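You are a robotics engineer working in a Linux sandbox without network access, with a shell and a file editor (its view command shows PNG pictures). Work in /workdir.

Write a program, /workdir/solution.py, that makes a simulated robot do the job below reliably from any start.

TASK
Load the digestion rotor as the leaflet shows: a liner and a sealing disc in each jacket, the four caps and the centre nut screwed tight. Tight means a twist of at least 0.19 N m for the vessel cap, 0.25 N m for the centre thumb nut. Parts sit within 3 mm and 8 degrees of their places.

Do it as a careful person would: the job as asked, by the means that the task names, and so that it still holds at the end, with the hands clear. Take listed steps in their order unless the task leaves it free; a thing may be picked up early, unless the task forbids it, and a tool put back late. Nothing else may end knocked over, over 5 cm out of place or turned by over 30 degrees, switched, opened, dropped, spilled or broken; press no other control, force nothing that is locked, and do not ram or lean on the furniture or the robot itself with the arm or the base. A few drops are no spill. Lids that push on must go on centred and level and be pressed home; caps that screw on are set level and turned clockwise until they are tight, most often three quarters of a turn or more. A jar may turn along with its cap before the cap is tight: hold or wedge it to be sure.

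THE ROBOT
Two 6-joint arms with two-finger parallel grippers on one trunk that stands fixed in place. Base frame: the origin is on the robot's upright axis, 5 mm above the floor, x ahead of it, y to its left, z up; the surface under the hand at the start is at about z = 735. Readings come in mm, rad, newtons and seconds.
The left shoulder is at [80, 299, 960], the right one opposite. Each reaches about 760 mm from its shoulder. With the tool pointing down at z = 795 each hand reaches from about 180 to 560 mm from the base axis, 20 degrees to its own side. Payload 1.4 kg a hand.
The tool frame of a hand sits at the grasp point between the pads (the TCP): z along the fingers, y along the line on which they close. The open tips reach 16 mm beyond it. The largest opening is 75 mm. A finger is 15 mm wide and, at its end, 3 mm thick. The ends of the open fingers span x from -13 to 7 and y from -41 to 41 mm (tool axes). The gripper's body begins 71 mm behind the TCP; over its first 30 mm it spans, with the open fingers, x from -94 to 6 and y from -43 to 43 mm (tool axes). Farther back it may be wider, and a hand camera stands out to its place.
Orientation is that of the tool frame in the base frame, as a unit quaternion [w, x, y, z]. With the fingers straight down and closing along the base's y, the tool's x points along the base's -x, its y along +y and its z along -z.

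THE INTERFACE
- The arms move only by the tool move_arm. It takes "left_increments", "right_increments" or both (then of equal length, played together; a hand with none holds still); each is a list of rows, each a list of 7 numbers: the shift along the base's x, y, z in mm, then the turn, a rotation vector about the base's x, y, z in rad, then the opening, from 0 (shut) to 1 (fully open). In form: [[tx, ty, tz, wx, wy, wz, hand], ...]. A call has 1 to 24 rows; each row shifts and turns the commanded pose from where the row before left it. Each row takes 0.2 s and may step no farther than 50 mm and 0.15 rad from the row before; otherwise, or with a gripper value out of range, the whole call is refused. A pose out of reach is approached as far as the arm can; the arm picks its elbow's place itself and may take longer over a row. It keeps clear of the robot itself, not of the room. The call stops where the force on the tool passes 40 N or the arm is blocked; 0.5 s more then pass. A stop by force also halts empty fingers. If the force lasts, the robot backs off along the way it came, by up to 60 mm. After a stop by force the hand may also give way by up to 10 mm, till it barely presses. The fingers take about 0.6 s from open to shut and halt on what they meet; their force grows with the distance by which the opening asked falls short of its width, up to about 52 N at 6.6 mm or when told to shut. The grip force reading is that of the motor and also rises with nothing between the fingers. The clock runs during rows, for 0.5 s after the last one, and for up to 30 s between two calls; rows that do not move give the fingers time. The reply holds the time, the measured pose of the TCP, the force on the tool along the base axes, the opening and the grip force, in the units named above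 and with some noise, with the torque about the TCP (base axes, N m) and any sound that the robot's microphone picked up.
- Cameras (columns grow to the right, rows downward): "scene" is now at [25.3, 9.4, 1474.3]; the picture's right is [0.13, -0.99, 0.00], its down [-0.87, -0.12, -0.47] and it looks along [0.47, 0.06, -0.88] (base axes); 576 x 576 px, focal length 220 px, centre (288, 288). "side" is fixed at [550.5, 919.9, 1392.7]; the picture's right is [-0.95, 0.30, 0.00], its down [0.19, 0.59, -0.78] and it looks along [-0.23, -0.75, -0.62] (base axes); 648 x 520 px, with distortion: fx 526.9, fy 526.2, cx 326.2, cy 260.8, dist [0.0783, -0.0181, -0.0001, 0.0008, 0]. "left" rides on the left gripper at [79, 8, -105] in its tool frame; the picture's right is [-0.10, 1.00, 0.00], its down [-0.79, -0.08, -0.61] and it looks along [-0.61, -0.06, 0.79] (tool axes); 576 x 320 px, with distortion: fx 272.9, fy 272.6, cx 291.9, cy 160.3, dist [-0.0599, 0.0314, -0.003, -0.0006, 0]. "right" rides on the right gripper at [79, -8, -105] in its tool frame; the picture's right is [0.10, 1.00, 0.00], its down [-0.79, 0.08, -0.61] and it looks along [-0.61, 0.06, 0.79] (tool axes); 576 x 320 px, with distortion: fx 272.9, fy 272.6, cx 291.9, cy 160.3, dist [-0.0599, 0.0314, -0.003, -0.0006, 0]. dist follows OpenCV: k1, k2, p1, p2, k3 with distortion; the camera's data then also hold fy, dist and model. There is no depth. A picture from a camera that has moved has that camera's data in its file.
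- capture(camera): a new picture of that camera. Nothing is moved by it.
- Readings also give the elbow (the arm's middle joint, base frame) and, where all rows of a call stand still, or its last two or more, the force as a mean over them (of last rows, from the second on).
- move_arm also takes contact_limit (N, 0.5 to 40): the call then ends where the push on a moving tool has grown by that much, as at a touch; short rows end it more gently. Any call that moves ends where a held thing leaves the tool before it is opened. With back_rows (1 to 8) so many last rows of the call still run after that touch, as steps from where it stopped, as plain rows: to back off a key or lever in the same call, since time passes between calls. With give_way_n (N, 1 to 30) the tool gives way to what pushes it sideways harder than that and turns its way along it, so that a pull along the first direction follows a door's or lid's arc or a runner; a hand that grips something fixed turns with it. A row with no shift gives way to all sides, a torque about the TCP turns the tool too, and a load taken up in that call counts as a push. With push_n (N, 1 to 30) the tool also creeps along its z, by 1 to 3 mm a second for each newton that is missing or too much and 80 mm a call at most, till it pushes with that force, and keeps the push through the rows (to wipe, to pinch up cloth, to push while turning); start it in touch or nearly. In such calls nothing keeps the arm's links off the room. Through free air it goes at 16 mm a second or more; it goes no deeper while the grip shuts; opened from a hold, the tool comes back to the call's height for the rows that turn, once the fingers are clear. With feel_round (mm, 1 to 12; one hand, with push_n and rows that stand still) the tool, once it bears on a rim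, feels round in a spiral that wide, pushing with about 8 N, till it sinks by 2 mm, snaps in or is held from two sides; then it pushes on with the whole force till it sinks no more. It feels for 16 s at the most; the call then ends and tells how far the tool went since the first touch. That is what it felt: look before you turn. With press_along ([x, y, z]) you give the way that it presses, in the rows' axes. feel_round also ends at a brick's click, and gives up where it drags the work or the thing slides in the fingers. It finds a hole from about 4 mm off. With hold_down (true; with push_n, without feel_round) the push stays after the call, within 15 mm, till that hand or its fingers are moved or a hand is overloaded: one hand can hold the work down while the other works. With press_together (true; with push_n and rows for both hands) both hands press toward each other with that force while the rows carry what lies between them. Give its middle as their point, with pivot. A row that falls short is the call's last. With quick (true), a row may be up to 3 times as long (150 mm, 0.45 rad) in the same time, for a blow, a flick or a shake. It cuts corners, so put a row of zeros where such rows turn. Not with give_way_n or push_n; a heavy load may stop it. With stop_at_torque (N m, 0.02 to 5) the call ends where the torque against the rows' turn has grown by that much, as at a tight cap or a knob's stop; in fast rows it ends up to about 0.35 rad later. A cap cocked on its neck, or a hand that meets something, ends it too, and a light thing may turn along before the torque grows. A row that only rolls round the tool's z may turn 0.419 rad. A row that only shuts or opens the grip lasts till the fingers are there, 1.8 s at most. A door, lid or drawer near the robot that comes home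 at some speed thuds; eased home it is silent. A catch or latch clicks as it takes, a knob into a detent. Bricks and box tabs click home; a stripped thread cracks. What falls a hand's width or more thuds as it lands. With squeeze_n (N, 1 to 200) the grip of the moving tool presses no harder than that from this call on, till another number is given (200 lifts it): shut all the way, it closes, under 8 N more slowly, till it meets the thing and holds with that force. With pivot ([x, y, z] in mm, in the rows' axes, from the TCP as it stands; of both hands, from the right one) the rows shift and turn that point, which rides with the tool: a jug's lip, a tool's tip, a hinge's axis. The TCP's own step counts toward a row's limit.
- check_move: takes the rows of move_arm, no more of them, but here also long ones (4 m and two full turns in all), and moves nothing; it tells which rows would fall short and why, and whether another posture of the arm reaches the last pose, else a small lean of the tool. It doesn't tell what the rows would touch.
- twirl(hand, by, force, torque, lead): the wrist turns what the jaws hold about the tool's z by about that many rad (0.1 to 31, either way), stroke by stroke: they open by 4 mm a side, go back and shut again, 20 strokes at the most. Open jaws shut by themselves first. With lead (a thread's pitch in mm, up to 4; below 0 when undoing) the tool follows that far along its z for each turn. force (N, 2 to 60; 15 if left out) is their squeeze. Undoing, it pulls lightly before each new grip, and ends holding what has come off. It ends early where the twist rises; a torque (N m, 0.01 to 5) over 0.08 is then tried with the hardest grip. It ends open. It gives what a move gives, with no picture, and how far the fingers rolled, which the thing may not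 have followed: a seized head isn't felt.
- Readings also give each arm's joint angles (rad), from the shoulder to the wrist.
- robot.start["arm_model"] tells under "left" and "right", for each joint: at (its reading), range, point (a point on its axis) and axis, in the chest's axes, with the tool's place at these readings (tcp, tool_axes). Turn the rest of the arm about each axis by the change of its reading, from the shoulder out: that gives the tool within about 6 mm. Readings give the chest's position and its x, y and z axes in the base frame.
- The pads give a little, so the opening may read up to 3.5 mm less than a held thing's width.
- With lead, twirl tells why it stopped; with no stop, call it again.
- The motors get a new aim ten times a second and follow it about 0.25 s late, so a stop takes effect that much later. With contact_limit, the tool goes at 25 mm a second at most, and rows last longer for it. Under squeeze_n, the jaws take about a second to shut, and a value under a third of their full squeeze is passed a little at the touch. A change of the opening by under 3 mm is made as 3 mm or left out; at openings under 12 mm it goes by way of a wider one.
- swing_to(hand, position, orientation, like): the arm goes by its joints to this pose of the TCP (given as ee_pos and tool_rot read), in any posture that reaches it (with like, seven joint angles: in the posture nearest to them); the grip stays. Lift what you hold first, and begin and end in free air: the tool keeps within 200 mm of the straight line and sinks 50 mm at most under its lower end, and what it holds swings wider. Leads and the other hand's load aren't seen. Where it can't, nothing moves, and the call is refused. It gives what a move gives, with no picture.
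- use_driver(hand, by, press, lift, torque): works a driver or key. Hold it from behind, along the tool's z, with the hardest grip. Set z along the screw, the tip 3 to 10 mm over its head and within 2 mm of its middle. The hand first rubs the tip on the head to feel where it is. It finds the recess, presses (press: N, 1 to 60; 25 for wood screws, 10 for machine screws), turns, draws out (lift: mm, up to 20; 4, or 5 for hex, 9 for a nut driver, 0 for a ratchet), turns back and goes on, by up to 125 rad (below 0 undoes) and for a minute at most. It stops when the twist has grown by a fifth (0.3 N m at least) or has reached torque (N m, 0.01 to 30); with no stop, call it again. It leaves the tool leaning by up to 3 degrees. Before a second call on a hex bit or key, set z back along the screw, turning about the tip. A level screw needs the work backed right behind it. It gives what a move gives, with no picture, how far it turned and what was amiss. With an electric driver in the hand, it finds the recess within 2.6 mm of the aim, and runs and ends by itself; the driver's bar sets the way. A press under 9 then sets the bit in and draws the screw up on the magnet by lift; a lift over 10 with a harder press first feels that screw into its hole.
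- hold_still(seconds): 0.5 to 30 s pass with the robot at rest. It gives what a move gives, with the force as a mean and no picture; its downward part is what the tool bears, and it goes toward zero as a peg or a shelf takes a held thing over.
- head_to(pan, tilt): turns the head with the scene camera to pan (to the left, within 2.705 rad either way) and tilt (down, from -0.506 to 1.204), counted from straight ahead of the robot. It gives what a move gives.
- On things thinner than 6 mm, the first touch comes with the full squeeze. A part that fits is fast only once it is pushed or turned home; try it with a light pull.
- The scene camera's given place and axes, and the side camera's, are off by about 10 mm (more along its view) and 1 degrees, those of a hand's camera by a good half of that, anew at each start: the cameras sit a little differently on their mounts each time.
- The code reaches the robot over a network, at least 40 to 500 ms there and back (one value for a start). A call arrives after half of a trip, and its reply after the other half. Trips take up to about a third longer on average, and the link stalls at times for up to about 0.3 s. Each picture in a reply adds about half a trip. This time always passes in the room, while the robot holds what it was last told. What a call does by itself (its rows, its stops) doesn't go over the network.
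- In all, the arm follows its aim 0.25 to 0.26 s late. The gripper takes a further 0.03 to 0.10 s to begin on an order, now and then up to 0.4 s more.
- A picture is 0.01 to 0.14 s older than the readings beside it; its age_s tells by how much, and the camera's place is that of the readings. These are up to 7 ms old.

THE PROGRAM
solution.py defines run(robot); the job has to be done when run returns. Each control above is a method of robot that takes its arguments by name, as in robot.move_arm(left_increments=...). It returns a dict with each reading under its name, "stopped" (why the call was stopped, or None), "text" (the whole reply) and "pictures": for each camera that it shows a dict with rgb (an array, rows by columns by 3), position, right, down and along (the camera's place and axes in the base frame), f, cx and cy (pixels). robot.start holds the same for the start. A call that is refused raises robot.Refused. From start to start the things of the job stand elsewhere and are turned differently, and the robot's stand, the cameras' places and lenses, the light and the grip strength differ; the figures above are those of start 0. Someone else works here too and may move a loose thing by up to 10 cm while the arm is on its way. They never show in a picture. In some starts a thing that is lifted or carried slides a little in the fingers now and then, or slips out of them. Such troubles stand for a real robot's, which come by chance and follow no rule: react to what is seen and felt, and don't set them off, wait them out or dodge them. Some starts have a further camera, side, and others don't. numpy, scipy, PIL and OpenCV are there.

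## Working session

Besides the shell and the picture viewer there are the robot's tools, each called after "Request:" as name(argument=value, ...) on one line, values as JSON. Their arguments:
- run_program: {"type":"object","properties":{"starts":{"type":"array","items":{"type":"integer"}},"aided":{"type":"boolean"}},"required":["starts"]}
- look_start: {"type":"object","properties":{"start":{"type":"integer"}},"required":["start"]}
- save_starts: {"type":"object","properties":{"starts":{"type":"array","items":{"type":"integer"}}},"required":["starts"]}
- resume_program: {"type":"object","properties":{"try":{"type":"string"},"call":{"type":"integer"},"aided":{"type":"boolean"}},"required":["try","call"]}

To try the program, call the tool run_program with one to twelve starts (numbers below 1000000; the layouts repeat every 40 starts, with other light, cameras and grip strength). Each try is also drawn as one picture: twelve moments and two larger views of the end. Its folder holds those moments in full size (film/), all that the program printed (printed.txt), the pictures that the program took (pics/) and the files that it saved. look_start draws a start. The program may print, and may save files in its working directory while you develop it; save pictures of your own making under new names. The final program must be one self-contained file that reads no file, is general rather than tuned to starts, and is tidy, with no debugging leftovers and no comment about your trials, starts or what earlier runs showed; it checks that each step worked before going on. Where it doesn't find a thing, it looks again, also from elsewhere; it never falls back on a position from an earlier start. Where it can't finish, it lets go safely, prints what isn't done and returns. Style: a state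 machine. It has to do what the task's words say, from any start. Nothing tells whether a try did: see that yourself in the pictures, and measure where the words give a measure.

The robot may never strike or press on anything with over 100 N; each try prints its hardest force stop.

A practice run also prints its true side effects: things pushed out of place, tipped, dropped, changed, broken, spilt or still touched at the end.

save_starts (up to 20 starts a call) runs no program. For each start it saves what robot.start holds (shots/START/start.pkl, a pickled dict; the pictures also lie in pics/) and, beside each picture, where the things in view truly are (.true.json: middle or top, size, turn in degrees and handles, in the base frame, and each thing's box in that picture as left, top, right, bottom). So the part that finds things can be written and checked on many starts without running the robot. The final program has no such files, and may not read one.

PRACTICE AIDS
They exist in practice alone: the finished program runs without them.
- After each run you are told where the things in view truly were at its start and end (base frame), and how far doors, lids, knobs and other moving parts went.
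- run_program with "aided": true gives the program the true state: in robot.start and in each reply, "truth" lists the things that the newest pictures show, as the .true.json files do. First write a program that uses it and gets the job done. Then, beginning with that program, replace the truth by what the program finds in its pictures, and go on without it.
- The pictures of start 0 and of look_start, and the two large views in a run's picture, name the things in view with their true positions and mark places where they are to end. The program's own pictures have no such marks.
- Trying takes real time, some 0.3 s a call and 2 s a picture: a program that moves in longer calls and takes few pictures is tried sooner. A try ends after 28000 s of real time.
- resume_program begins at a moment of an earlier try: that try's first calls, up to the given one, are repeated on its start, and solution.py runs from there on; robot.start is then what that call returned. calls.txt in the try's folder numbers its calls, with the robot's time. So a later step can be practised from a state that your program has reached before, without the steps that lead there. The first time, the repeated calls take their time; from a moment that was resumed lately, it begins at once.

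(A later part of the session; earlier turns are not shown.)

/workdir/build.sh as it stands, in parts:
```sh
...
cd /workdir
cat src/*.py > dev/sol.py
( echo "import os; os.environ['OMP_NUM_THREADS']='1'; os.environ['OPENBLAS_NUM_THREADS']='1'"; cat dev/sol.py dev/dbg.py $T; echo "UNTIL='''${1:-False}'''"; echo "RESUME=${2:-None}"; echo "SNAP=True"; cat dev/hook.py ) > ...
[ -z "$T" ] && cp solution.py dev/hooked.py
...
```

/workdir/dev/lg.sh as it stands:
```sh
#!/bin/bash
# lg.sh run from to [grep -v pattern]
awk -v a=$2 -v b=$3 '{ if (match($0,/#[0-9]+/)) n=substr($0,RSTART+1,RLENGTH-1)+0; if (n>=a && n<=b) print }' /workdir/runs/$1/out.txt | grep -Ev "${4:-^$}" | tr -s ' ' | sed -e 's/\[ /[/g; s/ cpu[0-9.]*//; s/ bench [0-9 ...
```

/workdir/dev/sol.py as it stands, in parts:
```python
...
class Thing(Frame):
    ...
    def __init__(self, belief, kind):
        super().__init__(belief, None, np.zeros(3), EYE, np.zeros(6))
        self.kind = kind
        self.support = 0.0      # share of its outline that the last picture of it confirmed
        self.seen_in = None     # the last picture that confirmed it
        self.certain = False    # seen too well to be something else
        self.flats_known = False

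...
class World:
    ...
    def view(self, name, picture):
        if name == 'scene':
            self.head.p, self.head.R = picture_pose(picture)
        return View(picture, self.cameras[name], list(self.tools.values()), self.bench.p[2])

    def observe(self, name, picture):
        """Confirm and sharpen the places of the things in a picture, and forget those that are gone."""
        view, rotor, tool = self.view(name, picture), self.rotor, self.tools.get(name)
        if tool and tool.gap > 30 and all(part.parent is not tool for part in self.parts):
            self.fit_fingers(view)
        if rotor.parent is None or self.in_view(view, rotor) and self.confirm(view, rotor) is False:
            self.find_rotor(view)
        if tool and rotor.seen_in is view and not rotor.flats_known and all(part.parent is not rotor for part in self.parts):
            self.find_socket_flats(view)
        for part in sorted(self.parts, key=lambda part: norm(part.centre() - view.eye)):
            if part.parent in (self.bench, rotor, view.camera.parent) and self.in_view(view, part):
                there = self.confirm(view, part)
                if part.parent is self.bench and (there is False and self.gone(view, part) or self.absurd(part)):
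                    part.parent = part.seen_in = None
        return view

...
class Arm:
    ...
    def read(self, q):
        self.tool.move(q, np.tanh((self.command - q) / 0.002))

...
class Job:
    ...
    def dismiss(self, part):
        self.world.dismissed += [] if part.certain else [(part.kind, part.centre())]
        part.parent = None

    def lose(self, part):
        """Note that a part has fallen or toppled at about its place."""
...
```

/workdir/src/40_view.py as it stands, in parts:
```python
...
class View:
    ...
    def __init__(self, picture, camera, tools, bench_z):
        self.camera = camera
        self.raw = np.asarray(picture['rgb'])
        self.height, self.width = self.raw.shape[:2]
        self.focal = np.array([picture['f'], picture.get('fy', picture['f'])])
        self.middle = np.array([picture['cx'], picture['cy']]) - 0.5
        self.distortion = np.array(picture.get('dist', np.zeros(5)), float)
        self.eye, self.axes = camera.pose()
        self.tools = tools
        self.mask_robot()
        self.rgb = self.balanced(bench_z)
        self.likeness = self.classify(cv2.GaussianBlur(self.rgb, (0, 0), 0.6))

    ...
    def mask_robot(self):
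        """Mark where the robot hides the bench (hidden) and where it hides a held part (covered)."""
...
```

```bash
cd /workdir && dev/lg.sh 048_start57 700 770 | cut -c1-230
```

```text
 #700 move l n4 t1132 p [407. 137.8 932.9] e [-3.9 0.9 -2.5] [-3 6 -3 20 1 -1] F [-1 0 1] Tz 0.04 gap 37.0
 #701 move l n1 t1133 p [407.3 138.4 931.7] e [-3.7 1.5 -3.8] [-2 2 9 5 3 -1] F [4 -4 -3] Tz 0.0 gap 37.0
 #702 move l n1 t1134 p [408.4 137.2 932.1] e [-2.6 0.3 -3.3] [0 3 6 3 -6 -1] F [-1 -1 -2] Tz 0.07 gap 37.0
 #703 move l n1 t1135 p [408.8 136. 934. ] e [-2.2 -1.2 -1.5] [-5 2 2 4 -1 1] F [4 -4 -2] Tz 0.04 gap 37.0
 #704 look left rotor [417.3 145.9] 1.692 s75
 held [-1.6 0. -1.6] lean 0.4 sup 0.76
 #705 move l n1 t1136 p [409.6 137.7 933.8] e [-1.4 0.4 -1.7] [0 2 2 4 0 3] F [0 0 0] Tz -0.01 gap 37.0
 #706 move l n1 t1137 p [409.9 136. 934.1] e [-1.1 -1.1 -1. ] [-4 2 1 1 0 2] F [-3 3 -3] Tz -0.02 gap 37.0
 #707 look left rotor [417.3 145.9] 1.692 s72
 held [-1.6 0. -1.6] lean 0.1 sup 0.72
== #707 t1137 w1816 insert shield 0 [416.3 145.3 903.4] left cost 0.0 tilt 0.40 yaw 0.13 
 #708 move l n7 t1139 p [410.6 138.1 920.1] e [-0.3 0.9 1.9] [2 -9 4 -2 -1 -3] F [0 0 1] Tz 0.07 gap 37.0
 #709 move l n5 t1140 p [410.6 137.9 892. ] e [-0.1 0.6 2.7] [2 -7 -1 5 -1 -1] F [0 0 1] Tz -0.02 gap 37.0
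== #709 t1140 w1823 release shield 0 [417.4 147. 861.9] left cost 0.0 tilt 0.40 yaw 0.13 
 #710 move l n2 t1142 p [410.6 137.5 893.1] e [-0.1 0.2 3.8] [0 -9 -3 8 1 -1] F [1 -2 -1] Tz 0.02 gap 41.0
 #711 move l n2 t1143 p [410.5 137.4 893.1] e [-0.2 0.1 3.8] [0 -9 -3 8 1 -1] F [2 -1 0] Tz 0.0 gap 47.0
 #712 move l n4 t1145 p [414. 135.3 927.7] e [3.3 -1.8 4. ] [0 -4 -7 -7 0 0] F [4 -3 -2] Tz -0.03 gap 47.0
== #712 t1145 w1827 check shield 0 [417.3 146.5 862.4] left cost 0.0 tilt 0.40 yaw 0.13 
 #713 look left rotor [417.4 146.9] 1.692 s94
 SEATED shield True 0.0 0.0 0.0 lean 0.2 sup 0.94
== #713 t1145 w1828 choose
 #714 look scene rotor [417.6 146. ] 1.693 r90 s99 j87 n100
== #714 t1145 w1830 approach centre nut 16 [210.1 53.8 737. ] left cost 4.3 tilt -0.20 yaw -0.79 
 #715 move l n19 t1151 p [206. 36.6 801.9] e [-0.2 1.3 3.1] [10 -25 24 -16 -16 -9] F [-3 4 1] Tz 0.01 gap 56.0
 #716 look left rotor [417.5 145.9] 1.690 r90 j65 n97
== #716 t1151 w1835 grasp centre nut 16 [211.6 53.8 737. ] left cost 4.3 tilt -0.20 yaw -0.79 
 #717 move l n7 t1154 p [203.6 36.8 766.9] e [2.3 0.8 10.7] [7 -34 2 23 0 -4] F [1 0 2] Tz -0.03 gap 56.0
 | left hand out of reach, approached as far as the arm can: row 7 (row 7: the arm would meet the robot's body; short by 4.0 mm and 0.0 rad)
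A move did not go through: a row fell short
== #717 t1154 w1837 recover centre nut 16 [211.6 53.8 737. ] left cost 4.3 tilt -0.20 yaw -0.79 
 #718 move l n2 t1155 p [203.6 36.8 767. ] e [0. -0. 0.1] [0 0 0 0 0 0] F [1 0 2] Tz -0.08 gap 56.0
 #719 move l n5 t1156 p [202.7 38.5 800.7] e [-1.3 2.1 -6.7] [0 19 6 -11 0 -2] F [0 1 -4] Tz 0.04 gap 56.0
== #719 t1156 w1839 choose
 #720 look scene rotor [417.5 145.9] 1.690 !r[417. 146.] !s[-0. -0.]
== #720 t1156 w1841 approach centre nut 16 [211.6 53.8 737. ] left cost 5.0 tilt -0.20 yaw 0.65 
 #721 move l n15 t1162 p [204.2 45.8 802.5] e [-2.6 2.7 -2.7] [1 5 9 -3 -2 -3] F [3 -3 -1] Tz -0.02 gap 56.0
 #722 look left rotor [417.5 145.9] 1.690 n89
== #722 t1162 w1845 grasp centre nut 16 [211.9 54. 736.9] left cost 5.0 tilt -0.20 yaw 0.65 
 #723 move l n7 t1164 p [201.2 45.4 761.8] e [-1.6 2.3 -1.4] [3 4 4 2 -2 -1] F [1 1 2] Tz -0.01 gap 56.0
 #724 look left rotor [417.4 145.9] 1.691 n92
 #725 move l n1 t1165 p [199.8 43.8 762. ] e [-2.5 1.5 -0.8] [-4 1 2 6 2 4] F [0 2 -1] Tz 0.0 gap 56.0
 #726 move l n1 t1166 p [203.5 42.6 762.9] e [-0.2 0.1 -0.8] [-1 3 -1 -1 2 0] F [0 0 -3] Tz -0.01 gap 56.0
 #727 move l n2 t1168 p [202.5 42.7 762.5] e [-1.1 0.2 -1.2] [-2 4 0 0 0 0] F [0 0 0] Tz -0.02 gap 36.6
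 #728 move l n6 t1169 p [205.4 43.5 800.3] e [0.6 0.9 -2.3] [3 5 5 -11 2 1] F [1 -2 -4] Tz 0.01 gap 36.6
== #728 t1169 w1853 carry centre nut 16 [213.4 55.1 774.4] left cost 5.0 tilt -0.20 yaw 0.65 
 #729 move l n15 t1173 p [415.5 144.6 944.7] e [0.6 0.7 -0.2] [1 2 -3 2 4 2] F [0 0 1] Tz 0.04 gap 36.6
== #729 t1173 w1858 align centre nut 16 [417.7 146.2 921.4] left cost 5.0 tilt -0.20 yaw 0.92 
 #730 look left rotor [416.5 146.3] 1.695 r97 s97 n87
 held [-1.1 -0.2 -0.4] lean 0.9 sup 0.87
 #731 move l n4 t1175 p [412. 143.9 928.8] e [-1.3 -0.3 -1.2] [0 7 -4 9 -3 0] F [6 -1 1] Tz 0.0 gap 36.6
 #732 move l n1 t1176 p [411.2 144.2 928.2] e [-2.1 0.1 -1.6] [0 1 5 3 -2 2] F [4 -1 0] Tz -0.02 gap 36.6
 #733 move l n1 t1177 p [412. 144. 927.4] e [-1.3 -0. -2.3] [-1 3 6 -2 0 0] F [-2 1 -1] Tz 0.0 gap 36.6
 #734 look left rotor [416.7 146.1] 1.700 r98 s98 n87
 held [-1.3 -0.1 -0.3] lean 0.6 sup 0.88
 #735 move l n1 t1178 p [411.3 143.2 926.9] e [-2. 0.6 -2. ] [0 -3 12 -5 0 -1] F [-3 2 -1] Tz 0.02 gap 36.6
 #736 move l n1 t1179 p [413.4 143. 928.1] e [0.1 0.4 -0.8] [2 1 3 -3 -2 -1] F [-5 1 -1] Tz -0.02 gap 36.6
 #737 look left rotor [415.9 145.7] 1.701 r97 s97 n88
 held [-1.3 -0.1 -0.2] lean 0.5 sup 0.88
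== #737 t1179 w1868 insert centre nut 16 [416.7 146.3 903.4] left cost 5.0 tilt -0.20 yaw 0.92 
 #738 move l n6 t1181 p [412.7 141.9 922.7] e [0.5 -0.1 7.7] [3 -1 -28 31 -6 -1] F [5 0 7] Tz -0.05 gap 36.6
 #739 move l n3 t1182 p [413.3 141.4 932.7] e [0.5 -0.5 -1.5] [-1 4 0 -3 0 0] F [1 1 -2] Tz -0.02 gap 36.6
== #739 t1182 w1875 align centre nut 16 [416.4 144.3 906.7] left cost 5.0 tilt -0.20 yaw 0.92 
 #740 look left rotor [415.6 145.6] 1.706 r96 s97 n84
 held [-1.4 -0.1 -0.1] lean 0.6 sup 0.85
 #741 move l n1 t1184 p [411.9 140.4 931.3] e [0.1 -1.2 0.9] [-2 0 -3 1 -3 0] F [6 0 0] Tz -0.04 gap 36.6
 #742 move l n1 t1184 p [411.2 142.8 930. ] e [-1.1 -0.2 -0.4] [-2 1 0 4 1 2] F [0 0 0] Tz -0.03 gap 36.6
 #743 look left rotor [416.3 145.8] 1.712 r97 s97 n88
 held [-1.4 -0. -0.1] lean 0.1 sup 0.89
 #744 move l n1 t1186 p [412.1 141.6 929.8] e [-0.8 -1.6 0.7] [-4 2 -5 7 -1 3] F [-9 2 -2] Tz -0.01 gap 36.6
 #745 move l n1 t1187 p [413.2 143.3 928.6] e [0.2 0.4 -0.5] [1 2 -1 1 0 1] F [-1 0 0] Tz 0.05 gap 36.6
 #746 look left rotor [416.9 146.5] 1.716 r96 s97 n88
 held [-1.4 -0. -0.2] lean 0.3 sup 0.89
== #746 t1187 w1883 insert centre nut 16 [415.7 146.2 903.6] left cost 5.0 tilt -0.20 yaw 0.92 
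 #747 move l n6 t1189 p [412.9 143.5 922.7] e [-0.8 -0.3 7.7] [0 -9 -16 24 -3 2] F [4 0 6] Tz 0.06 gap 36.6
 #748 move l n3 t1190 p [414. 142.3 933.1] e [1. -1.1 -1.1] [-2 4 -2 -4 0 0] F [-1 1 -4] Tz -0.02 gap 36.6
== #748 t1190 w1890 align centre nut 16 [417.1 145.3 907. ] left cost 5.0 tilt -0.20 yaw 0.92 
 #749 look left rotor [415.8 145.9] 1.719 r96 s97 n86
 held [-1.4 -0. -0.1] lean 0.3 sup 0.86
 #750 move l n2 t1192 p [412.8 140.2 929.5] e [0.8 0.1 0.3] [1 0 -1 -2 0 2] F [-2 1 1] Tz 0.0 gap 36.6
 #751 look left rotor [416.7 145.6] 1.723 r96 s97 n88
 held [-1.4 0. -0.1] lean 0.4 sup 0.89
== #751 t1192 w1894 insert centre nut 16 [416.5 144.4 904.8] left cost 5.0 tilt -0.20 yaw 0.92 
 #752 move l n6 t1194 p [412.6 139.7 923. ] e [-0.5 -0.2 8. ] [0 -12 -14 20 -2 0] F [6 0 7] Tz -0.01 gap 36.6
 #753 move l n3 t1195 p [412.8 140.3 935.4] e [0.2 0.7 1.2] [2 -1 -4 5 0 2] F [2 0 -2] Tz 0.03 gap 36.6
== #753 t1195 w1900 align centre nut 16 [416.5 144.4 909.4] left cost 5.0 tilt -0.20 yaw 0.92 
 #754 look left rotor [416.7 146.3] 1.727 r96 s97 n83
 held [-1.4 -0. -0.1] lean 0.3 sup 0.84
 #755 move l n2 t1197 p [413.4 144.5 928.5] e [-1.4 -0.9 -0.5] [-3 -4 8 -4 -1 3] F [-4 1 0] Tz 0.04 gap 36.6
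 #756 move l n1 t1197 p [413.7 145.3 928.4] e [-1.1 -0.2 -0.6] [-1 -4 8 -4 0 1] F [-4 0 -1] Tz 0.04 gap 36.6
 #757 look left rotor [416.8 146.9] 1.731 r97 s97 n87
 held [-1.4 0. -0.1] lean 0.1 sup 0.87
 #758 move l n1 t1199 p [415. 145. 929.1] e [0.1 -0.9 0.1] [-2 1 -2 0 1 -2] F [-5 0 -2] Tz 0.04 gap 36.6
 #759 look left rotor [416.8 147.1] 1.733 r97 s97 n87
 held [-1.4 0. -0.1] lean 0.3 sup 0.88
== #759 t1199 w1907 insert centre nut 16 [418.7 148.2 904.6] left cost 5.0 tilt -0.20 yaw 0.92 
 #760 move l n6 t1201 p [414.8 143.7 918.1] e [0.1 -1.9 3.1] [-1 -1 -8 6 -10 -6] F [-1 1 3] Tz 0.06 gap 36.6
== #760 t1201 w1911 release centre nut 16 [418.3 146.7 893.3] left cost 5.0 tilt -0.20 yaw 0.92 
 #761 move l n2 t1202 p [414. 143.4 918.9] e [-0.7 -2.3 4. ] [-2 -2 -10 11 -11 -8] F [0 0 -1] Tz -0.02 gap 39.6
 #762 move l n2 t1204 p [413.9 143.1 919.1] e [-0.8 -2.5 4.1] [-2 -2 -10 11 -12 -8] F [1 1 0] Tz 0.02 gap 46.6
 #763 move l n4 t1205 p [416.1 143.3 950.9] e [2.3 0.4 1. ] [2 3 -8 0 0 -1] F [-2 0 -2] Tz 0.0 gap 46.6
== #763 t1205 w1916 check centre nut 16 [417.3 146. 893.9] left cost 5.0 tilt -0.20 yaw 0.92 
 #764 look left rotor [416.4 147. ] 1.731 r95 s96 n99
 SEATED nut True 0.1 -1.1 -0.1 lean 0.3 sup 1.00
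== #764 t1205 w1917 screw centre nut 16 [416.5 147. 894.2] left cost 5.0 tilt -0.20 yaw 0.92 
 #765 move l n13 t1210 p [415.9 138.5 947.4] e [0.9 0.2 1.5] [4 1 -8 4 -6 -3] F [-8 4 -3] Tz 0.07 gap 46.6
 #766 look left rotor [417.9 146.1] 1.728 r94 s97 n98
 #767 move l n5 t1212 p [416.2 136.9 919.6] e [-0.8 0.4 2.3] [2 -6 0 5 -6 -2] F [0 0 2] Tz 0.01 gap 46.6
 #768 move l n7 t1214 p [414.4 140.1 923.8] e [0.9 1.1 0.5] [2 8 -14 13 4 -5] F [9 -3 1] Tz -0.07 gap 46.6 quick=True
 #769 look left rotor [416.8 146.6] 1.728 r97 s99 n99
 #770 move l n2 t1216 p [412.4 140.5 922.4] e [-1.2 1.5 -1. ] [3 9 -11 18 1 -9] F [-4 2 0] Tz -0.03 gap 36.8
```

```bash
cd /workdir && python - <<'E'
import re,glob
for f in glob.glob('src/*.py')+['dev/hook.py','dev/dbg.py','dev/T_drag.py']:
    s=o=open(f).read()
    s=s.replace("        self.seen_in = None     # the last picture that confirmed it\n","")
    s=s.replace("                    part.parent = part.seen_in = None\n","                    part.parent = None\n                    view.seen.discard(part)\n")
    s=re.sub(r'([\w.]+)\.seen_in is not (view|v)\b',r'\1 not in \2.seen',s)
    s=re.sub(r'([\w.]+)\.seen_in is (view|v)\b',r'\1 in \2.seen',s)
    s=s.replace("        self.tools = tools\n        self.mask_robot()","        self.tools = tools\n        self.seen = set()       # the things that it has confirmed\n        self.mask_robot()")
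    if s!=o: open(f,'w').write(s)
E
grep -n "\.seen\b\|seen_in\|\.support\b" src/*.py | cut -c1-190; dev/lg.sh 048_start235 326 367 "move" | cut -c1-200
```

```text
src/30_things.py:102:        self.support = 0.0      # share of its outline that the last picture of it confirmed
src/40_view.py:24:        self.seen = set()       # the things that it has confirmed
src/50_world.py:117:        if tool and rotor in view.seen and not rotor.flats_known and all(part.parent is not rotor for part in self.parts):
src/50_world.py:124:                    view.seen.discard(part)
src/50_world.py:223:        support = outline.support() if len(outline.points) >= 16 else 0.0
src/50_world.py:236:        thing.support, thing.seen_in = fitted.support, view
src/50_world.py:239:            thing.certain |= fitted.support > (0.68 if close else 0.9)
src/50_world.py:242:            thing.certain |= close and likely and fitted.support > 0.74
src/50_world.py:259:        if fitted.support > 0.6:
src/50_world.py:311:            if fits[0].support > 0.75 or not drift.any():
src/50_world.py:314:        best = fits[-1] if fits[-1].support > max(0.6, fits[0].support + 0.12) else fits[0]
src/50_world.py:315:        if best.support > 0.5:
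src/50_world.py:317:        return best.support > 0.5
src/50_world.py:330:            return fitted.support * min(1, fitted.count / 22)
src/50_world.py:433:        best = np.argmax([fitted.count * (fitted.support - par) - 2 * (rank > 2) for rank, fitted in enumerate(fits)])
src/50_world.py:440:        if part in view.seen or len(Outline.of_thing(view, part, self.located()).points) < 22:
src/80_job.py:91:            if view and part in view.seen and part.lying():
src/80_job.py:284:            if view and (world.find_seated(view, part, base, foot, R) or part in view.seen):
src/80_job.py:454:            if part not in view.seen or apart(arm.tool.pose()[0], top_of(part) + offset) > 6:
src/80_job.py:467:                if view and jacket in view.seen:
src/80_job.py:482:        if part in view.seen and not part.lying() and self.world.find_ends(view, part):
src/80_job.py:484:        if part in view.seen and apart(grip_place(part), expected) < 12:
src/80_job.py:487:        if part not in view.seen and self.world.showing(view, part)[1] > 0.4:
src/80_job.py:501:        if kind is JACKET and part in view.seen:
src/80_job.py:529:        if not part.parent or part not in view.seen and not part.upright():
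 #326 look scene rotor [511.2 -123.3] -1.773 r90 j90 j90 j94 d99 n100
== #326 t497 w630 approach sealing disc 10 [346.6 -109.7 744.9] right cost 0.1 tilt 0.30 yaw 0.65 
 #328 look right rotor [510.7 -123. ] -1.773 r89 j82 j90 d98 d73
== #328 t503 w635 grasp sealing disc 10 [347.3 -109.5 745.1] right cost 0.1 tilt 0.30 yaw 0.65 
 #330 look right rotor [510.5 -123.3] -1.771 r92 d83 d64
== #332 t509 w642 carry sealing disc 10 [349. -110.5 783.3] right cost 0.1 tilt 0.30 yaw 0.65 
== #333 t514 w647 align sealing disc 10 [540.6 -168.8 872.5] right cost 0.1 tilt 0.30 yaw -0.26 
 #334 look right rotor [510.4 -123.8] -1.772 r83 s95 j90 j87 c100 d92
 held [0.2 0.1 -0.3] lean 0.8 sup 0.93
 #337 look right rotor [510.1 -123.4] -1.766 r81 s93 j92 j86 c99 d90
 held [0.2 0.1 -0.2] lean 0.1 sup 0.90
== #337 t516 w652 insert sealing disc 10 [540.1 -170.1 856.6] right cost 0.1 tilt 0.30 yaw -0.26 
== #339 t520 w658 release sealing disc 10 [541.9 -170. 841.8] right cost 0.1 tilt 0.30 yaw -0.26 
== #342 t524 w663 check sealing disc 10 [542.2 -170.4 841.1] right cost 0.1 tilt 0.30 yaw -0.26 
 #343 look right rotor [510.4 -123.5] -1.769 r80 s96 j91 j77 c100
 SEATED disc False 542.2 -170.4 15.2 lean 0.3 sup 0.90
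 #345 look right rotor [510.2 -123.6] -1.771 r85 s99 j84 j83 c100
 SEATED disc True 0.2 0.1 0.6 lean 2.2 sup 1.00
== #345 t527 w668 choose
 #346 look scene rotor [510.9 -123.2] -1.772 r88 s100 j89 j91 j88 c100 c99 n100
== #346 t527 w669 approach sealing disc 12 [623.2 -213.8 745. ] right cost 0.3 tilt 0.40 yaw 0.13 
 #348 look right rotor [511. -123.2] -1.772 s76 d89 !j[39. 39.]
== #348 t531 w673 grasp sealing disc 12 [624.3 -213.5 745. ] right cost 0.3 tilt 0.40 yaw 0.13 
 #350 look right rotor [511. -123.2] -1.772 s86 d82
== #355 t540 w681 carry sealing disc 12 [625.4 -212.9 786.1] right cost 0.3 tilt 0.40 yaw 0.13 
== #356 t546 w687 align sealing disc 12 [478.9 -74.7 872.7] right cost 0.3 tilt 0.40 yaw 1.44 
 #357 look right rotor [510.4 -123.1] -1.765 r82 j91 j93 d94 n100
 held [5.4 -0. 4.2] lean 0.4 sup 0.95
 #360 look right rotor [510.5 -123.2] -1.767 r78 j86 j95 d95 n99
 held [5.3 0.1 4.6] lean 0.2 sup 0.96
== #360 t548 w692 insert sealing disc 12 [480.3 -77. 857.6] right cost 0.3 tilt 0.40 yaw 1.44 
== #362 t552 w697 release sealing disc 12 [479.2 -75.8 841.2] right cost 0.3 tilt 0.40 yaw 1.44 
== #365 t556 w702 check sealing disc 12 [479.7 -75.4 844.5] right cost 0.3 tilt 0.40 yaw 1.44 
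 #366 look right rotor [510. -124.] -1.776 r74 j90 j86 d99 n100
 SEATED disc True 0.0 -0.1 0.1 lean 1.3 sup 0.99
== #366 t556 w703 choose
 #367 look scene rotor [510.4 -123.2] -1.775 r85 j92 j89 c96 c98 n100
== #367 t556 w706 approach cap 7 [521.9 -530.3 745.3] right cost 0.0 tilt 0.40 yaw -0.52 
```

```bash
cd /workdir && grep "^==\|found\|GONE\|turned\|did not" runs/048_start248/out.txt | grep -v "carry\|align\|insert\|release\|check\|grasp" | cut -c1-180 | head -90
```

```text
== #0 t0 w0 survey
      found shield[ 724. -271.    0.] s0.99 lean0 jacket[561. 156.   0.] s1.00 lean0 jacket[343. 123.  -0.] s0.87 lean0 jacket[542. 325.  -0.] s0.94 lean0 jacket[554. 399.  -0.] s0
== #14 t38 w35 search
      found missing [] cpu0.0
      found missing [] cpu0.0
== #19 t50 w47 choose
== #20 t50 w64 drag sealing disc 12 [717.6 -33.4 738.2] right cost 30.8 tilt 0.90 yaw 2.25 [694.7 -88.9 756.2]
== #39 t84 w96 choose
== #40 t84 w108 drag sealing disc 12 [703.  -75.  737.2] right cost 26.5 tilt 0.90 yaw 1.96 [ 660.6 -117.4  755.2]
== #52 t104 w127 choose
== #53 t104 w134 approach sealing disc 12 [698.8 -80.  736.1] right cost 15.2 tilt 0.90 yaw 0.65 [ 535.  -240.   736.4]
== #61 t121 w149 set_down sealing disc 12 [698.9 -80.2 772. ] right cost 15.2 tilt 0.90 yaw 0.65 [ 535.  -240.   736.4]
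== #67 t130 w160 choose
== #68 t130 w170 inspect jacket 2 [349.1 132.2 737.8] right cost 0.0 tilt 0.40 yaw 0.92 
== #70 t140 w179 approach jacket 2 [349.2 132.2 737.6] right cost 0.0 tilt 0.40 yaw 0.65 
== #98 t176 w224 choose
== #99 t176 w227 inspect jacket 3 [542.4 337.3 737.6] left cost 1.0 tilt 0.50 yaw 0.13 
== #104 t191 w239 approach jacket 3 [541.8 337.4 737.1] left cost 0.1 tilt 0.50 yaw 0.65 
== #127 t222 w281 choose
   #128 look scene cpu0.3 bench 737.4 rotor [542.5 -62.1] -1.634 r86 s98 j88 c100 c100 c100 c100 d100 d100 d100 d100 n100 !j[552. 412.] !l[662. 395.] GONE l
== #128 t222 w283 search jacket 3 [506.1 -20.7 753.4] left cost 0.1 tilt 0.50 yaw -0.81 
      found liner[663. 396.  -0.] s1.00 lean0 missing [] cpu0.1
== #131 t231 w289 choose
== #132 t231 w293 inspect jacket 4 [552.6 412.2 737.5] left cost 7.6 tilt 0.70 yaw 0.26 
== #134 t238 w300 approach jacket 4 [552.7 412.4 737.3] left cost 7.7 tilt 0.70 yaw 0.13 
== #166 t278 w348 choose
   #167 look scene cpu0.3 bench 737.7 rotor [542.2 -62.8] -1.637 r87 s98 j100 j90 j81 c100 c100 c100 c100 d100 d100 d100 d100 l100 n100 !l[663. 395.] GONE l
== #167 t278 w350 search jacket 4 [583.7 -26.4 753.7] left cost 7.7 tilt 0.70 yaw -1.04 
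      found liner[663. 396.  -0.] s1.00 lean0 missing [] cpu0.1
== #170 t287 w356 choose
== #171 t287 w360 approach jacket 1 [564.9 169.9 737.6] left cost 9.8 tilt 0.40 yaw -0.26 [355.   75.  737.7]
== #180 t305 w374 set_down jacket 1 [562.3 169.  774. ] left cost 9.8 tilt 0.40 yaw -0.26 [355.   75.  737.7]
== #186 t314 w386 choose
== #187 t314 w389 inspect jacket 1 [354.   75.9 738.2] right cost 6.9 tilt 0.60 yaw 0.92 
== #190 t328 w402 approach jacket 1 [353.8  76.3 738.4] right cost 6.3 tilt 0.60 yaw 0.92 
== #217 t366 w450 choose
== #218 t366 w453 approach liner 14 [478.2 351.2 738.2] left cost 1.0 tilt 0.50 yaw 0.13 
== #247 t410 w505 choose
   #248 look scene cpu0.2 bench 737.8 rotor [542.4 -62.6] -1.635 r86 s98 j91 c100 c100 c100 c100 d100 d100 d100 d100 n100 !l[663. 395.] GONE l
== #248 t410 w507 search liner 14 [505.8 -21.2 771.7] left cost 1.0 tilt 0.50 yaw -0.65 
      found liner[663. 395.  -0.] s1.00 lean0 missing [] cpu0.1
== #251 t419 w514 choose
== #252 t419 w518 approach liner 16 [662.9 395.3 737.8] left cost 4.0 tilt 0.70 yaw 0.13 
== #272 t454 w567 choose
== #273 t454 w570 approach liner 13 [561.1  86.8 737.7] right cost 5.5 tilt 0.70 yaw 0.65 
== #296 t499 w621 choose
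== #297 t499 w625 approach liner 15 [497.6 204.2 737.9] left cost 8.2 tilt 0.70 yaw -0.13 
== #328 t547 w683 choose
== #329 t547 w688 approach sealing disc 9 [367.7 -42.6 737.7] left cost 0.0 tilt 0.50 yaw -0.79 
== #349 t579 w722 choose
== #350 t579 w725 approach sealing disc 12 [ 533.1 -239.7  737.9] right cost 1.0 tilt 0.40 yaw 0.13 
== #371 t617 w766 choose
== #372 t617 w768 approach sealing disc 11 [463.7 105.9 738.1] right cost 0.5 tilt 0.60 yaw 0.79 
== #400 t657 w819 choose
== #401 t657 w821 approach sealing disc 10 [373.5 221.8 738.5] left cost 2.4 tilt 0.70 yaw -0.26 
== #422 t693 w862 choose
== #423 t693 w866 approach cap 5 [ 389.8 -341.3  738.4] right cost 1.0 tilt 0.40 yaw -0.13 
== #446 t734 w913 screw cap 5 [502.9 -99.8 832.7] right cost 1.0 tilt 0.40 yaw 0.39 
turned 18.94 of 38.85 True
== #494 t837 w1117 choose
== #495 t837 w1120 approach cap 8 [ 532.1 -561.   738.7] right cost 0.2 tilt 0.50 yaw -0.52 
A move did not go through: stopped in row 5 (right hand): the held thing left the tool; the commanded pose is now the measured one
== #503 t854 w1134 recover cap 8 [ 534.6 -563.2  781.2] right cost 0.2 tilt 0.50 yaw -0.52 
== #505 t857 w1136 choose
== #506 t857 w1137 search cap 8 [ 534.6 -563.2  781.2] right cost 0.2 tilt 0.50 yaw -0.52 
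      found cap[ 530. -555.    0.] s1.00 lean0 missing [] cpu0.2
      found missing [] cpu0.0
== #510 t865 w1145 choose
== #511 t865 w1147 approach cap 7 [ 554.7 -351.   738.9] right cost 0.2 tilt 0.50 yaw -0.13 
== #541 t906 w1195 screw cap 7 [506.9 -21.9 832.7] right cost 0.2 tilt 0.50 yaw -0.26 
turned 19.18 of 38.85 True
== #605 t1038 w1487 choose
== #606 t1038 w1490 approach cap 6 [ 523.5 -475.3  738.7] right cost 1.5 tilt 0.60 yaw -0.39 
== #630 t1080 w1540 screw cap 6 [584.8 -26.9 832.9] right cost 1.5 tilt 0.60 yaw 0.39 
turned 18.82 of 38.85 True
== #776 t1296 w1979 choose
== #777 t1296 w1981 approach cap 8 [ 530.3 -554.7  738.8] right cost 1.0 tilt 0.60 yaw -0.52 
== #796 t1330 w2056 screw cap 8 [ 578.8 -105.   833. ] right cost 1.0 tilt 0.60 yaw -0.39 
```

```bash
cd /workdir && free -m && grep -n "seen_in\|\.support\|\.seen\b" -r src dev/hook.py dev/dbg.py dev/T_*.py && cat build.sh && wc -l src/*.py
```

```text
               total        used        free      shared  buff/cache   available
Mem:            3984         432        3191          13         650        3552
Swap:              0           0           0
src/50_world.py:117:        if tool and rotor in view.seen and not rotor.flats_known and all(part.parent is not rotor for part in self.parts):
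src/50_world.py:124:                    view.seen.discard(part)
src/50_world.py:223:        support = outline.support() if len(outline.points) >= 16 else 0.0
src/50_world.py:236:        thing.support, thing.seen_in = fitted.support, view
src/50_world.py:239:            thing.certain |= fitted.support > (0.68 if close else 0.9)
src/50_world.py:242:            thing.certain |= close and likely and fitted.support > 0.74
src/50_world.py:259:        if fitted.support > 0.6:
src/50_world.py:311:            if fits[0].support > 0.75 or not drift.any():
src/50_world.py:314:        best = fits[-1] if fits[-1].support > max(0.6, fits[0].support + 0.12) else fits[0]
src/50_world.py:315:        if best.support > 0.5:
src/50_world.py:317:        return best.support > 0.5
src/50_world.py:330:            return fitted.support * min(1, fitted.count / 22)
src/50_world.py:433:        best = np.argmax([fitted.count * (fitted.support - par) - 2 * (rank > 2) for rank, fitted in enumerate(fits)])
src/50_world.py:440:        if part in view.seen or len(Outline.of_thing(view, part, self.located()).points) < 22:
src/80_job.py:91:            if view and part in view.seen and part.lying():
src/80_job.py:284:            if view and (world.find_seated(view, part, base, foot, R) or part in view.seen):
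src/80_job.py:454:            if part not in view.seen or apart(arm.tool.pose()[0], top_of(part) + offset) > 6:
src/80_job.py:467:                if view and jacket in view.seen:
src/80_job.py:482:        if part in view.seen and not part.lying() and self.world.find_ends(view, part):
src/80_job.py:484:        if part in view.seen and apart(grip_place(part), expected) < 12:
src/80_job.py:487:        if part not in view.seen and self.world.showing(view, part)[1] > 0.4:
src/80_job.py:501:        if kind is JACKET and part in view.seen:
src/80_job.py:529:        if not part.parent or part not in view.seen and not part.upright():
src/40_view.py:24:        self.seen = set()       # the things that it has confirmed
src/30_things.py:102:        self.support = 0.0      # share of its outline that the last picture of it confirmed
dev/hook.py:33:        print('      found', *['%s%s s%.2f lean%.0f' % (t.kind.name, t.p.round(), t.support, np.degrees(lean(t.R))) for t in W.located() if t not in before], 'missing', [k.name for k in W.missing()], 'cpu%.1f' % (time.process_time() - t0))
dev/hook.py:38:        r = fs(W, v, t, base, foot, R); print('      SEATED', t.kind.name.split()[-1], r, *(t.p - foot).round(1), 'lean %.1f' % np.degrees(lean(t.R)), 'sup %.2f' % t.support)
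dev/hook.py:44:        seen = t in v.seen; r = fh(W, v, t)
dev/hook.py:45:        if not seen: print('      FINDHELD', r if t in v.seen or not r else 'Blind', t.support)
dev/hook.py:62:              *['%s%d' % (_short(t), 100 * t.support) for t in W.located() if t in v.seen], *['!%s%s' % (_short(t), t.p[:2].round()) for t in _fails], *['GONE %s' % _short(t) for t in before if not t.parent])
dev/hook.py:64:            if isinstance(t.parent, Tool): print('      held', t.p + t.R[:, 2] * t.kind.grip - GRIP_POINT, 'lean %.1f' % np.degrees(lean(t.pose()[1])), 'sup %.2f' % t.support)
dev/dbg.py:13:        if hasattr(o.frame,'kind'): labels.append((px.mean(0)*sc,'%s%d%s'%(o.frame.kind.name.split()[-1][0],100*o.support(),'!' if o.frame not in view.seen else '')))
dev/T_drag.py:21:        if part not in view.seen or apart(arm.tool.pose()[0], top_of(part) + offset) > 6:
#!/bin/bash
# [T=dev/test file] ./build.sh [UNTIL expr] [RESUME tuple]
cd /workdir
cat src/*.py > dev/sol.py
( echo "import os; os.environ['OMP_NUM_THREADS']='1'; os.environ['OPENBLAS_NUM_THREADS']='1'"; cat dev/sol.py dev/dbg.py $T; echo "UNTIL='''${1:-False}'''"; echo "RESUME=${2:-None}"; echo "SNAP=True"; cat dev/hook.py ) > solution.py
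[ -z "$T" ] && cp solution.py dev/hooked.py
true
   229 src/10_geometry.py
   153 src/20_belief.py
   144 src/30_things.py
   289 src/40_view.py
   467 src/50_world.py
   356 src/60_plan.py
   155 src/70_arm.py
   654 src/80_job.py
  2447 total
```

```bash
cd /workdir && cat dev/hook.py && cat dev/dbg.py | head -120
```

```text
# ================= development hooks (not part of the final program)
import sys, os, time, pickle, traceback, types
np.set_printoptions(precision=1, suppress=True, linewidth=220)
_G = types.SimpleNamespace(**globals())
class Spy:
    def __init__(s, r, n=0): s.r, s.start, s.Refused, s.n, s.t, s.truth, s.job = r, r.start, r.Refused, n, 0, None, None
    def __getattr__(s, name):
        def call(**kw):
            s.n += 1; d = getattr(s.r, name)(**kw); s.t = d.get('time_s', s.t)
            if name == 'capture': s.truth = d.get('truth')
            else:
                k = 'left' if 'left_increments' in kw else 'right'; rows = kw.get(k + '_increments', [])
                a = s.job.arms[k]; q = read_angles(k, d)
                with open('moves.pkl', 'ab') as f: pickle.dump((s.n, s.t, k, kw, {x: d[x] for x in d if x.startswith(k) or x == 'stopped'}, a.aim, q), f)
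                print('     #%d %s %s n%d t%.0f' % (s.n, name[:4], k[0], len(rows), s.t), 'p', np.array(d[k + '_ee_pos']), 'e', forward(q)[0] - forward(a.aim)[0], np.rint((q - a.aim) * 1e3).astype(int), 'F', np.rint(d[k + '_force']).astype(int), 'Tz', d[k + '_wrist_torque'][2], 'gap', d[k + '_finger_gap'], *['%s=%s' % i for i in kw.items() if 'incr' not in i[0]])
                for ln in d['text'].split('\n'):
                    if not ln.startswith(('time_s', 'left_', 'right_', 'chest', 'head', 'left joints', 'right joints')): print('   |', ln[:260])
            return d
        return call
def _short(t): return t.kind.name.split()[-1][0]
_fails = []
def _hook(spy):
    conf, fm = World.confirm, World.find_missing
    def confirm(W, v, t):
        r = conf(W, v, t)
        if r is False: _fails.append(t)
        return r
    def find_missing(W, v):
        if v is None: return
        before = W.located(); t0 = time.process_time(); fm(W, v)
        print('      found', *['%s%s s%.2f lean%.0f' % (t.kind.name, t.p.round(), t.support, np.degrees(lean(t.R))) for t in W.located() if t not in before], 'missing', [k.name for k in W.missing()], 'cpu%.1f' % (time.process_time() - t0))
        cv2.imwrite('v%04d.jpg' % spy.n, overlay(_G, W, v, 1.5)[..., ::-1])
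    World.confirm, World.find_missing = confirm, find_missing
    fs, ff, fh = World.find_seated, World.find_flats, World.find_held
    def find_seated(W, v, t, base, foot, R):
        r = fs(W, v, t, base, foot, R); print('      SEATED', t.kind.name.split()[-1], r, *(t.p - foot).round(1), 'lean %.1f' % np.degrees(lean(t.R)), 'sup %.2f' % t.support)
        cv2.imwrite('v%04d.jpg' % spy.n, overlay(_G, W, v, 1.5)[..., ::-1]); return r
    def find_flats(W, v, t):
        ff(W, v, t); c = [u for u in spy.truth or [] if u['name'] == 'pressure jacket' and norm(u['centre'] - t.centre()) < 30]
        print('      FLATS', t.flats_known, '%.2f' % v.mm_per_pixel(t.centre()), *['%.1f' % wrap(u['yaw'] - np.degrees(bearing(t.pose()[1][:, 0])), 60) for u in c])
    def find_held(W, v, t):
        seen = t in v.seen; r = fh(W, v, t)
        if not seen: print('      FINDHELD', r if t in v.seen or not r else 'Blind', t.support)
        return r
    World.find_seated, World.find_flats, World.find_held = find_seated, find_flats, find_held
    tn, fe = Job.turn, World.find_ends
    def turn(j, target):
        r = tn(j, target); print('turned %.2f of %.2f' % (j.turned, target), r); return r
    def find_ends(W, v, t):
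        r = fe(W, v, t)
        if r: print('      FLIPPED')
        return r
    Job.turn, World.find_ends = turn, find_ends
    obs = World.observe
    def observe(W, name, picture, *a, **k):
        t0 = time.process_time()
        if SNAP: _save(spy, 'o%04d' % spy.n, (name, picture, a, k, spy.truth))
        before = W.located(); _fails.clear(); v = obs(W, name, picture, *a, **k)
        print('   #%d look %s cpu%.1f' % (spy.n, name, time.process_time() - t0), 'bench %.1f' % W.bench.p[2], 'rotor', W.rotor.p[:2], '%.3f' % bearing(W.rotor.R[:, 0]),
              *['%s%d' % (_short(t), 100 * t.support) for t in W.located() if t in v.seen], *['!%s%s' % (_short(t), t.p[:2].round()) for t in _fails], *['GONE %s' % _short(t) for t in before if not t.parent])
        for t in W.parts:
            if isinstance(t.parent, Tool): print('      held', t.p + t.R[:, 2] * t.kind.grip - GRIP_POINT, 'lean %.1f' % np.degrees(lean(t.pose()[1])), 'sup %.2f' % t.support)
        part = spy.job.plan and spy.job.plan.part
        if spy.truth and part and part.parent:
            c = [t for t in spy.truth if NAMES.get(t['name']) == part.kind.name and norm(t['centre'] - part.centre()) < 30]
            if c: print('      truth', c[0]['centre'], c[0]['centre'] - part.centre(), 'yaw', c[0]['yaw'], '%.1f' % wrap(c[0]['yaw'] - np.degrees(bearing(part.pose()[1][:, 0])), 60), 'tilt', c[0]['tilt'])
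            seat = spy.job.plan.seat
            if c and seat and isinstance(part.parent, Tool):
                ref = [u['centre'] - b.centre() for b in spy.job.seated(JACKET) for u in spy.truth if u['name'] == 'pressure jacket' and norm(u['centre'] - b.centre()) < 25 and seat.base in (b, W.rotor)]
                if ref: print('      REL', part.kind.name.split()[-1], *((c[0]['centre'] - part.centre() - np.mean(ref, 0)) @ rz(spy.job.plan.yaw)).round(1), '%.1f' % spy.job.plan.tilt)
        cv2.imwrite('v%04d.jpg' % spy.n, overlay(_G, W, v, 1.5)[..., ::-1])
        return v
    World.observe = observe
def _save(spy, name, extra):
    class P(pickle.Pickler):
        def persistent_id(s, o):
            if o is spy: return 'robot'
            if isinstance(o, View): return 'view'
            if isinstance(o, Clutter):
                if not hasattr(o, 'saved'): o.saved = True; np.save('clutter.npy', o.field.astype(np.int16))
                return 'clutter'
            if o is spy.job.world.spots: return 'spots'
            if isinstance(o, Kind): return 'kind:' + o.name
            if isinstance(o, type) and globals().get(o.__name__) is o and o.__module__ == __name__: return 'class:' + o.__name__
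    with open('snaps.pkl', 'ab') as f:
        import io; b = io.BytesIO(); j = spy.job
        pass
        P(b).dump((j, extra)); pickle.dump((name, b.getvalue()), f)
def _load(folder, name, spy):
    import io
    class U(pickle.Unpickler):
        def persistent_load(s, k):
            if k == 'robot': return spy
            if k == 'view': return 'old view'
            if k == 'clutter':
                c = Clutter.__new__(Clutter); c.field = np.load(folder + '/clutter.npy').astype(float); return c
            if k.startswith('kind:'): return next(x for x in LEAFLET_ORDER + (ROTOR,) if x.name == k[5:])
            return globals()[k[6:]]
    with open(folder + '/snaps.pkl', 'rb') as f:
        while True:
            n, b = pickle.load(f)
            if n == name: break
    j, extra = U(io.BytesIO(b)).load()
    if j.world.clutter: j.world.clutter.bench = j.world.bench
    return j, extra
class _Quit(BaseException): pass
def run(robot):
    out = sys.stdout; sys.stdout = open('out.txt', 'w', buffering=1); T0 = time.time()
    spy = Spy(robot); _hook(spy); first = None
    if RESUME:
        spy.n = RESUME[1]; job, first = _load('/workdir/runs/' + RESUME[0], 's%04d' % RESUME[1], spy)
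        fresh = Job.__new__(Job)
    else: job = Job(spy)
    spy.job = job; depth = [0]; counts = {}
    def wrap_state(name):
        f = getattr(Job, name)
        def g(self):
            p = self.plan; counts[name] = counts.get(name, 0) + 1
            print('== #%d t%.0f w%.0f' % (spy.n, spy.t, time.time() - T0), name, *(() if not p or name == 'choose' else (p.part.kind.name, self.world.parts.index(p.part), p.part.pose()[0], p.side, 'cost %.1f tilt %.2f yaw %.2f' % (p.cost, p.tilt, wrap(p.yaw)), p.spot if p.spot is not None else '')))
            _save(spy, 's%04d' % spy.n, name)
            if eval(UNTIL): raise _Quit
            return f(self)
        g.__name__ = name; setattr(Job, name, g)
    names = list(Job.__dict__); 
    for name in names[names.index('survey'):]:
        if callable(Job.__dict__[name]) and Job.__dict__[name].__code__.co_argcount == 1 : wrap_state(name)
    if first: Job.survey = getattr(Job, RESUME[2] if len(RESUME) > 2 else first)
    try: job.run()
    except _Quit: print('quit')
    except Exception: traceback.print_exc(file=sys.stdout); print(traceback.format_exc()[-400:], file=out)
    print('t%.0f w%.0f n%d' % (spy.t, time.time() - T0, spy.n), [len(job.seated(k)) for k in LEAFLET_ORDER], len(job.tight), *['%s%d' % (k[:6], v) for k, v in counts.items()], file=out)
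    print('bias', [a.bias for a in job.arms.values()], 'errors', *[t.errors * 1e3 for t in job.world.tools.values()], sep='\n')
    sys.stdout = out
"""drawing helpers (development only)"""
import numpy as np, cv2
def overlay(S, W, view, sc=2):
    im=cv2.resize(np.clip(view.rgb,0,255).astype(np.uint8),None,fx=sc,fy=sc,interpolation=cv2.INTER_CUBIC)
    scene=W.located(); labels=[]
    hand=view.camera.parent is not W.head
    outs=[S.Outline.of_thing(view,t,scene) for t in scene if (t.centre()-view.eye)@view.axes[:,2]>20]
    if hand: outs.append(S.Outline.of_fingers(view,view.camera.parent))
    for o in outs:
        if len(o.points)<1: continue
        o.search(2); px=S.Outline.trace(view,o.frame,o.points,o.tangents)[1]; good=(o.trust>0.15)&(abs(o.misses())<1.3)
        for u,g in zip(px,good): cv2.circle(im,tuple(int(round((v+.5)*sc*16-8)) for v in u),12,(0,255,0) if g else (255,0,255),-1,cv2.LINE_AA,4)
        if hasattr(o.frame,'kind'): labels.append((px.mean(0)*sc,'%s%d%s'%(o.frame.kind.name.split()[-1][0],100*o.support(),'!' if o.frame not in view.seen else '')))
    if hand: im=np.ascontiguousarray(im[::-1,::-1])
    for u,t in labels:
        if hand: u=np.array(im.shape[1::-1])-u
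        cv2.putText(im,t,(int(u[0])+8,int(u[1])-8),0,.4,(255,255,0),1,cv2.LINE_AA)
    return im
NAMES={'pressure jacket':'jacket','sample liner':'liner','sealing disc':'sealing disc','vessel cap':'cap','rotor shield':'shield'}
```

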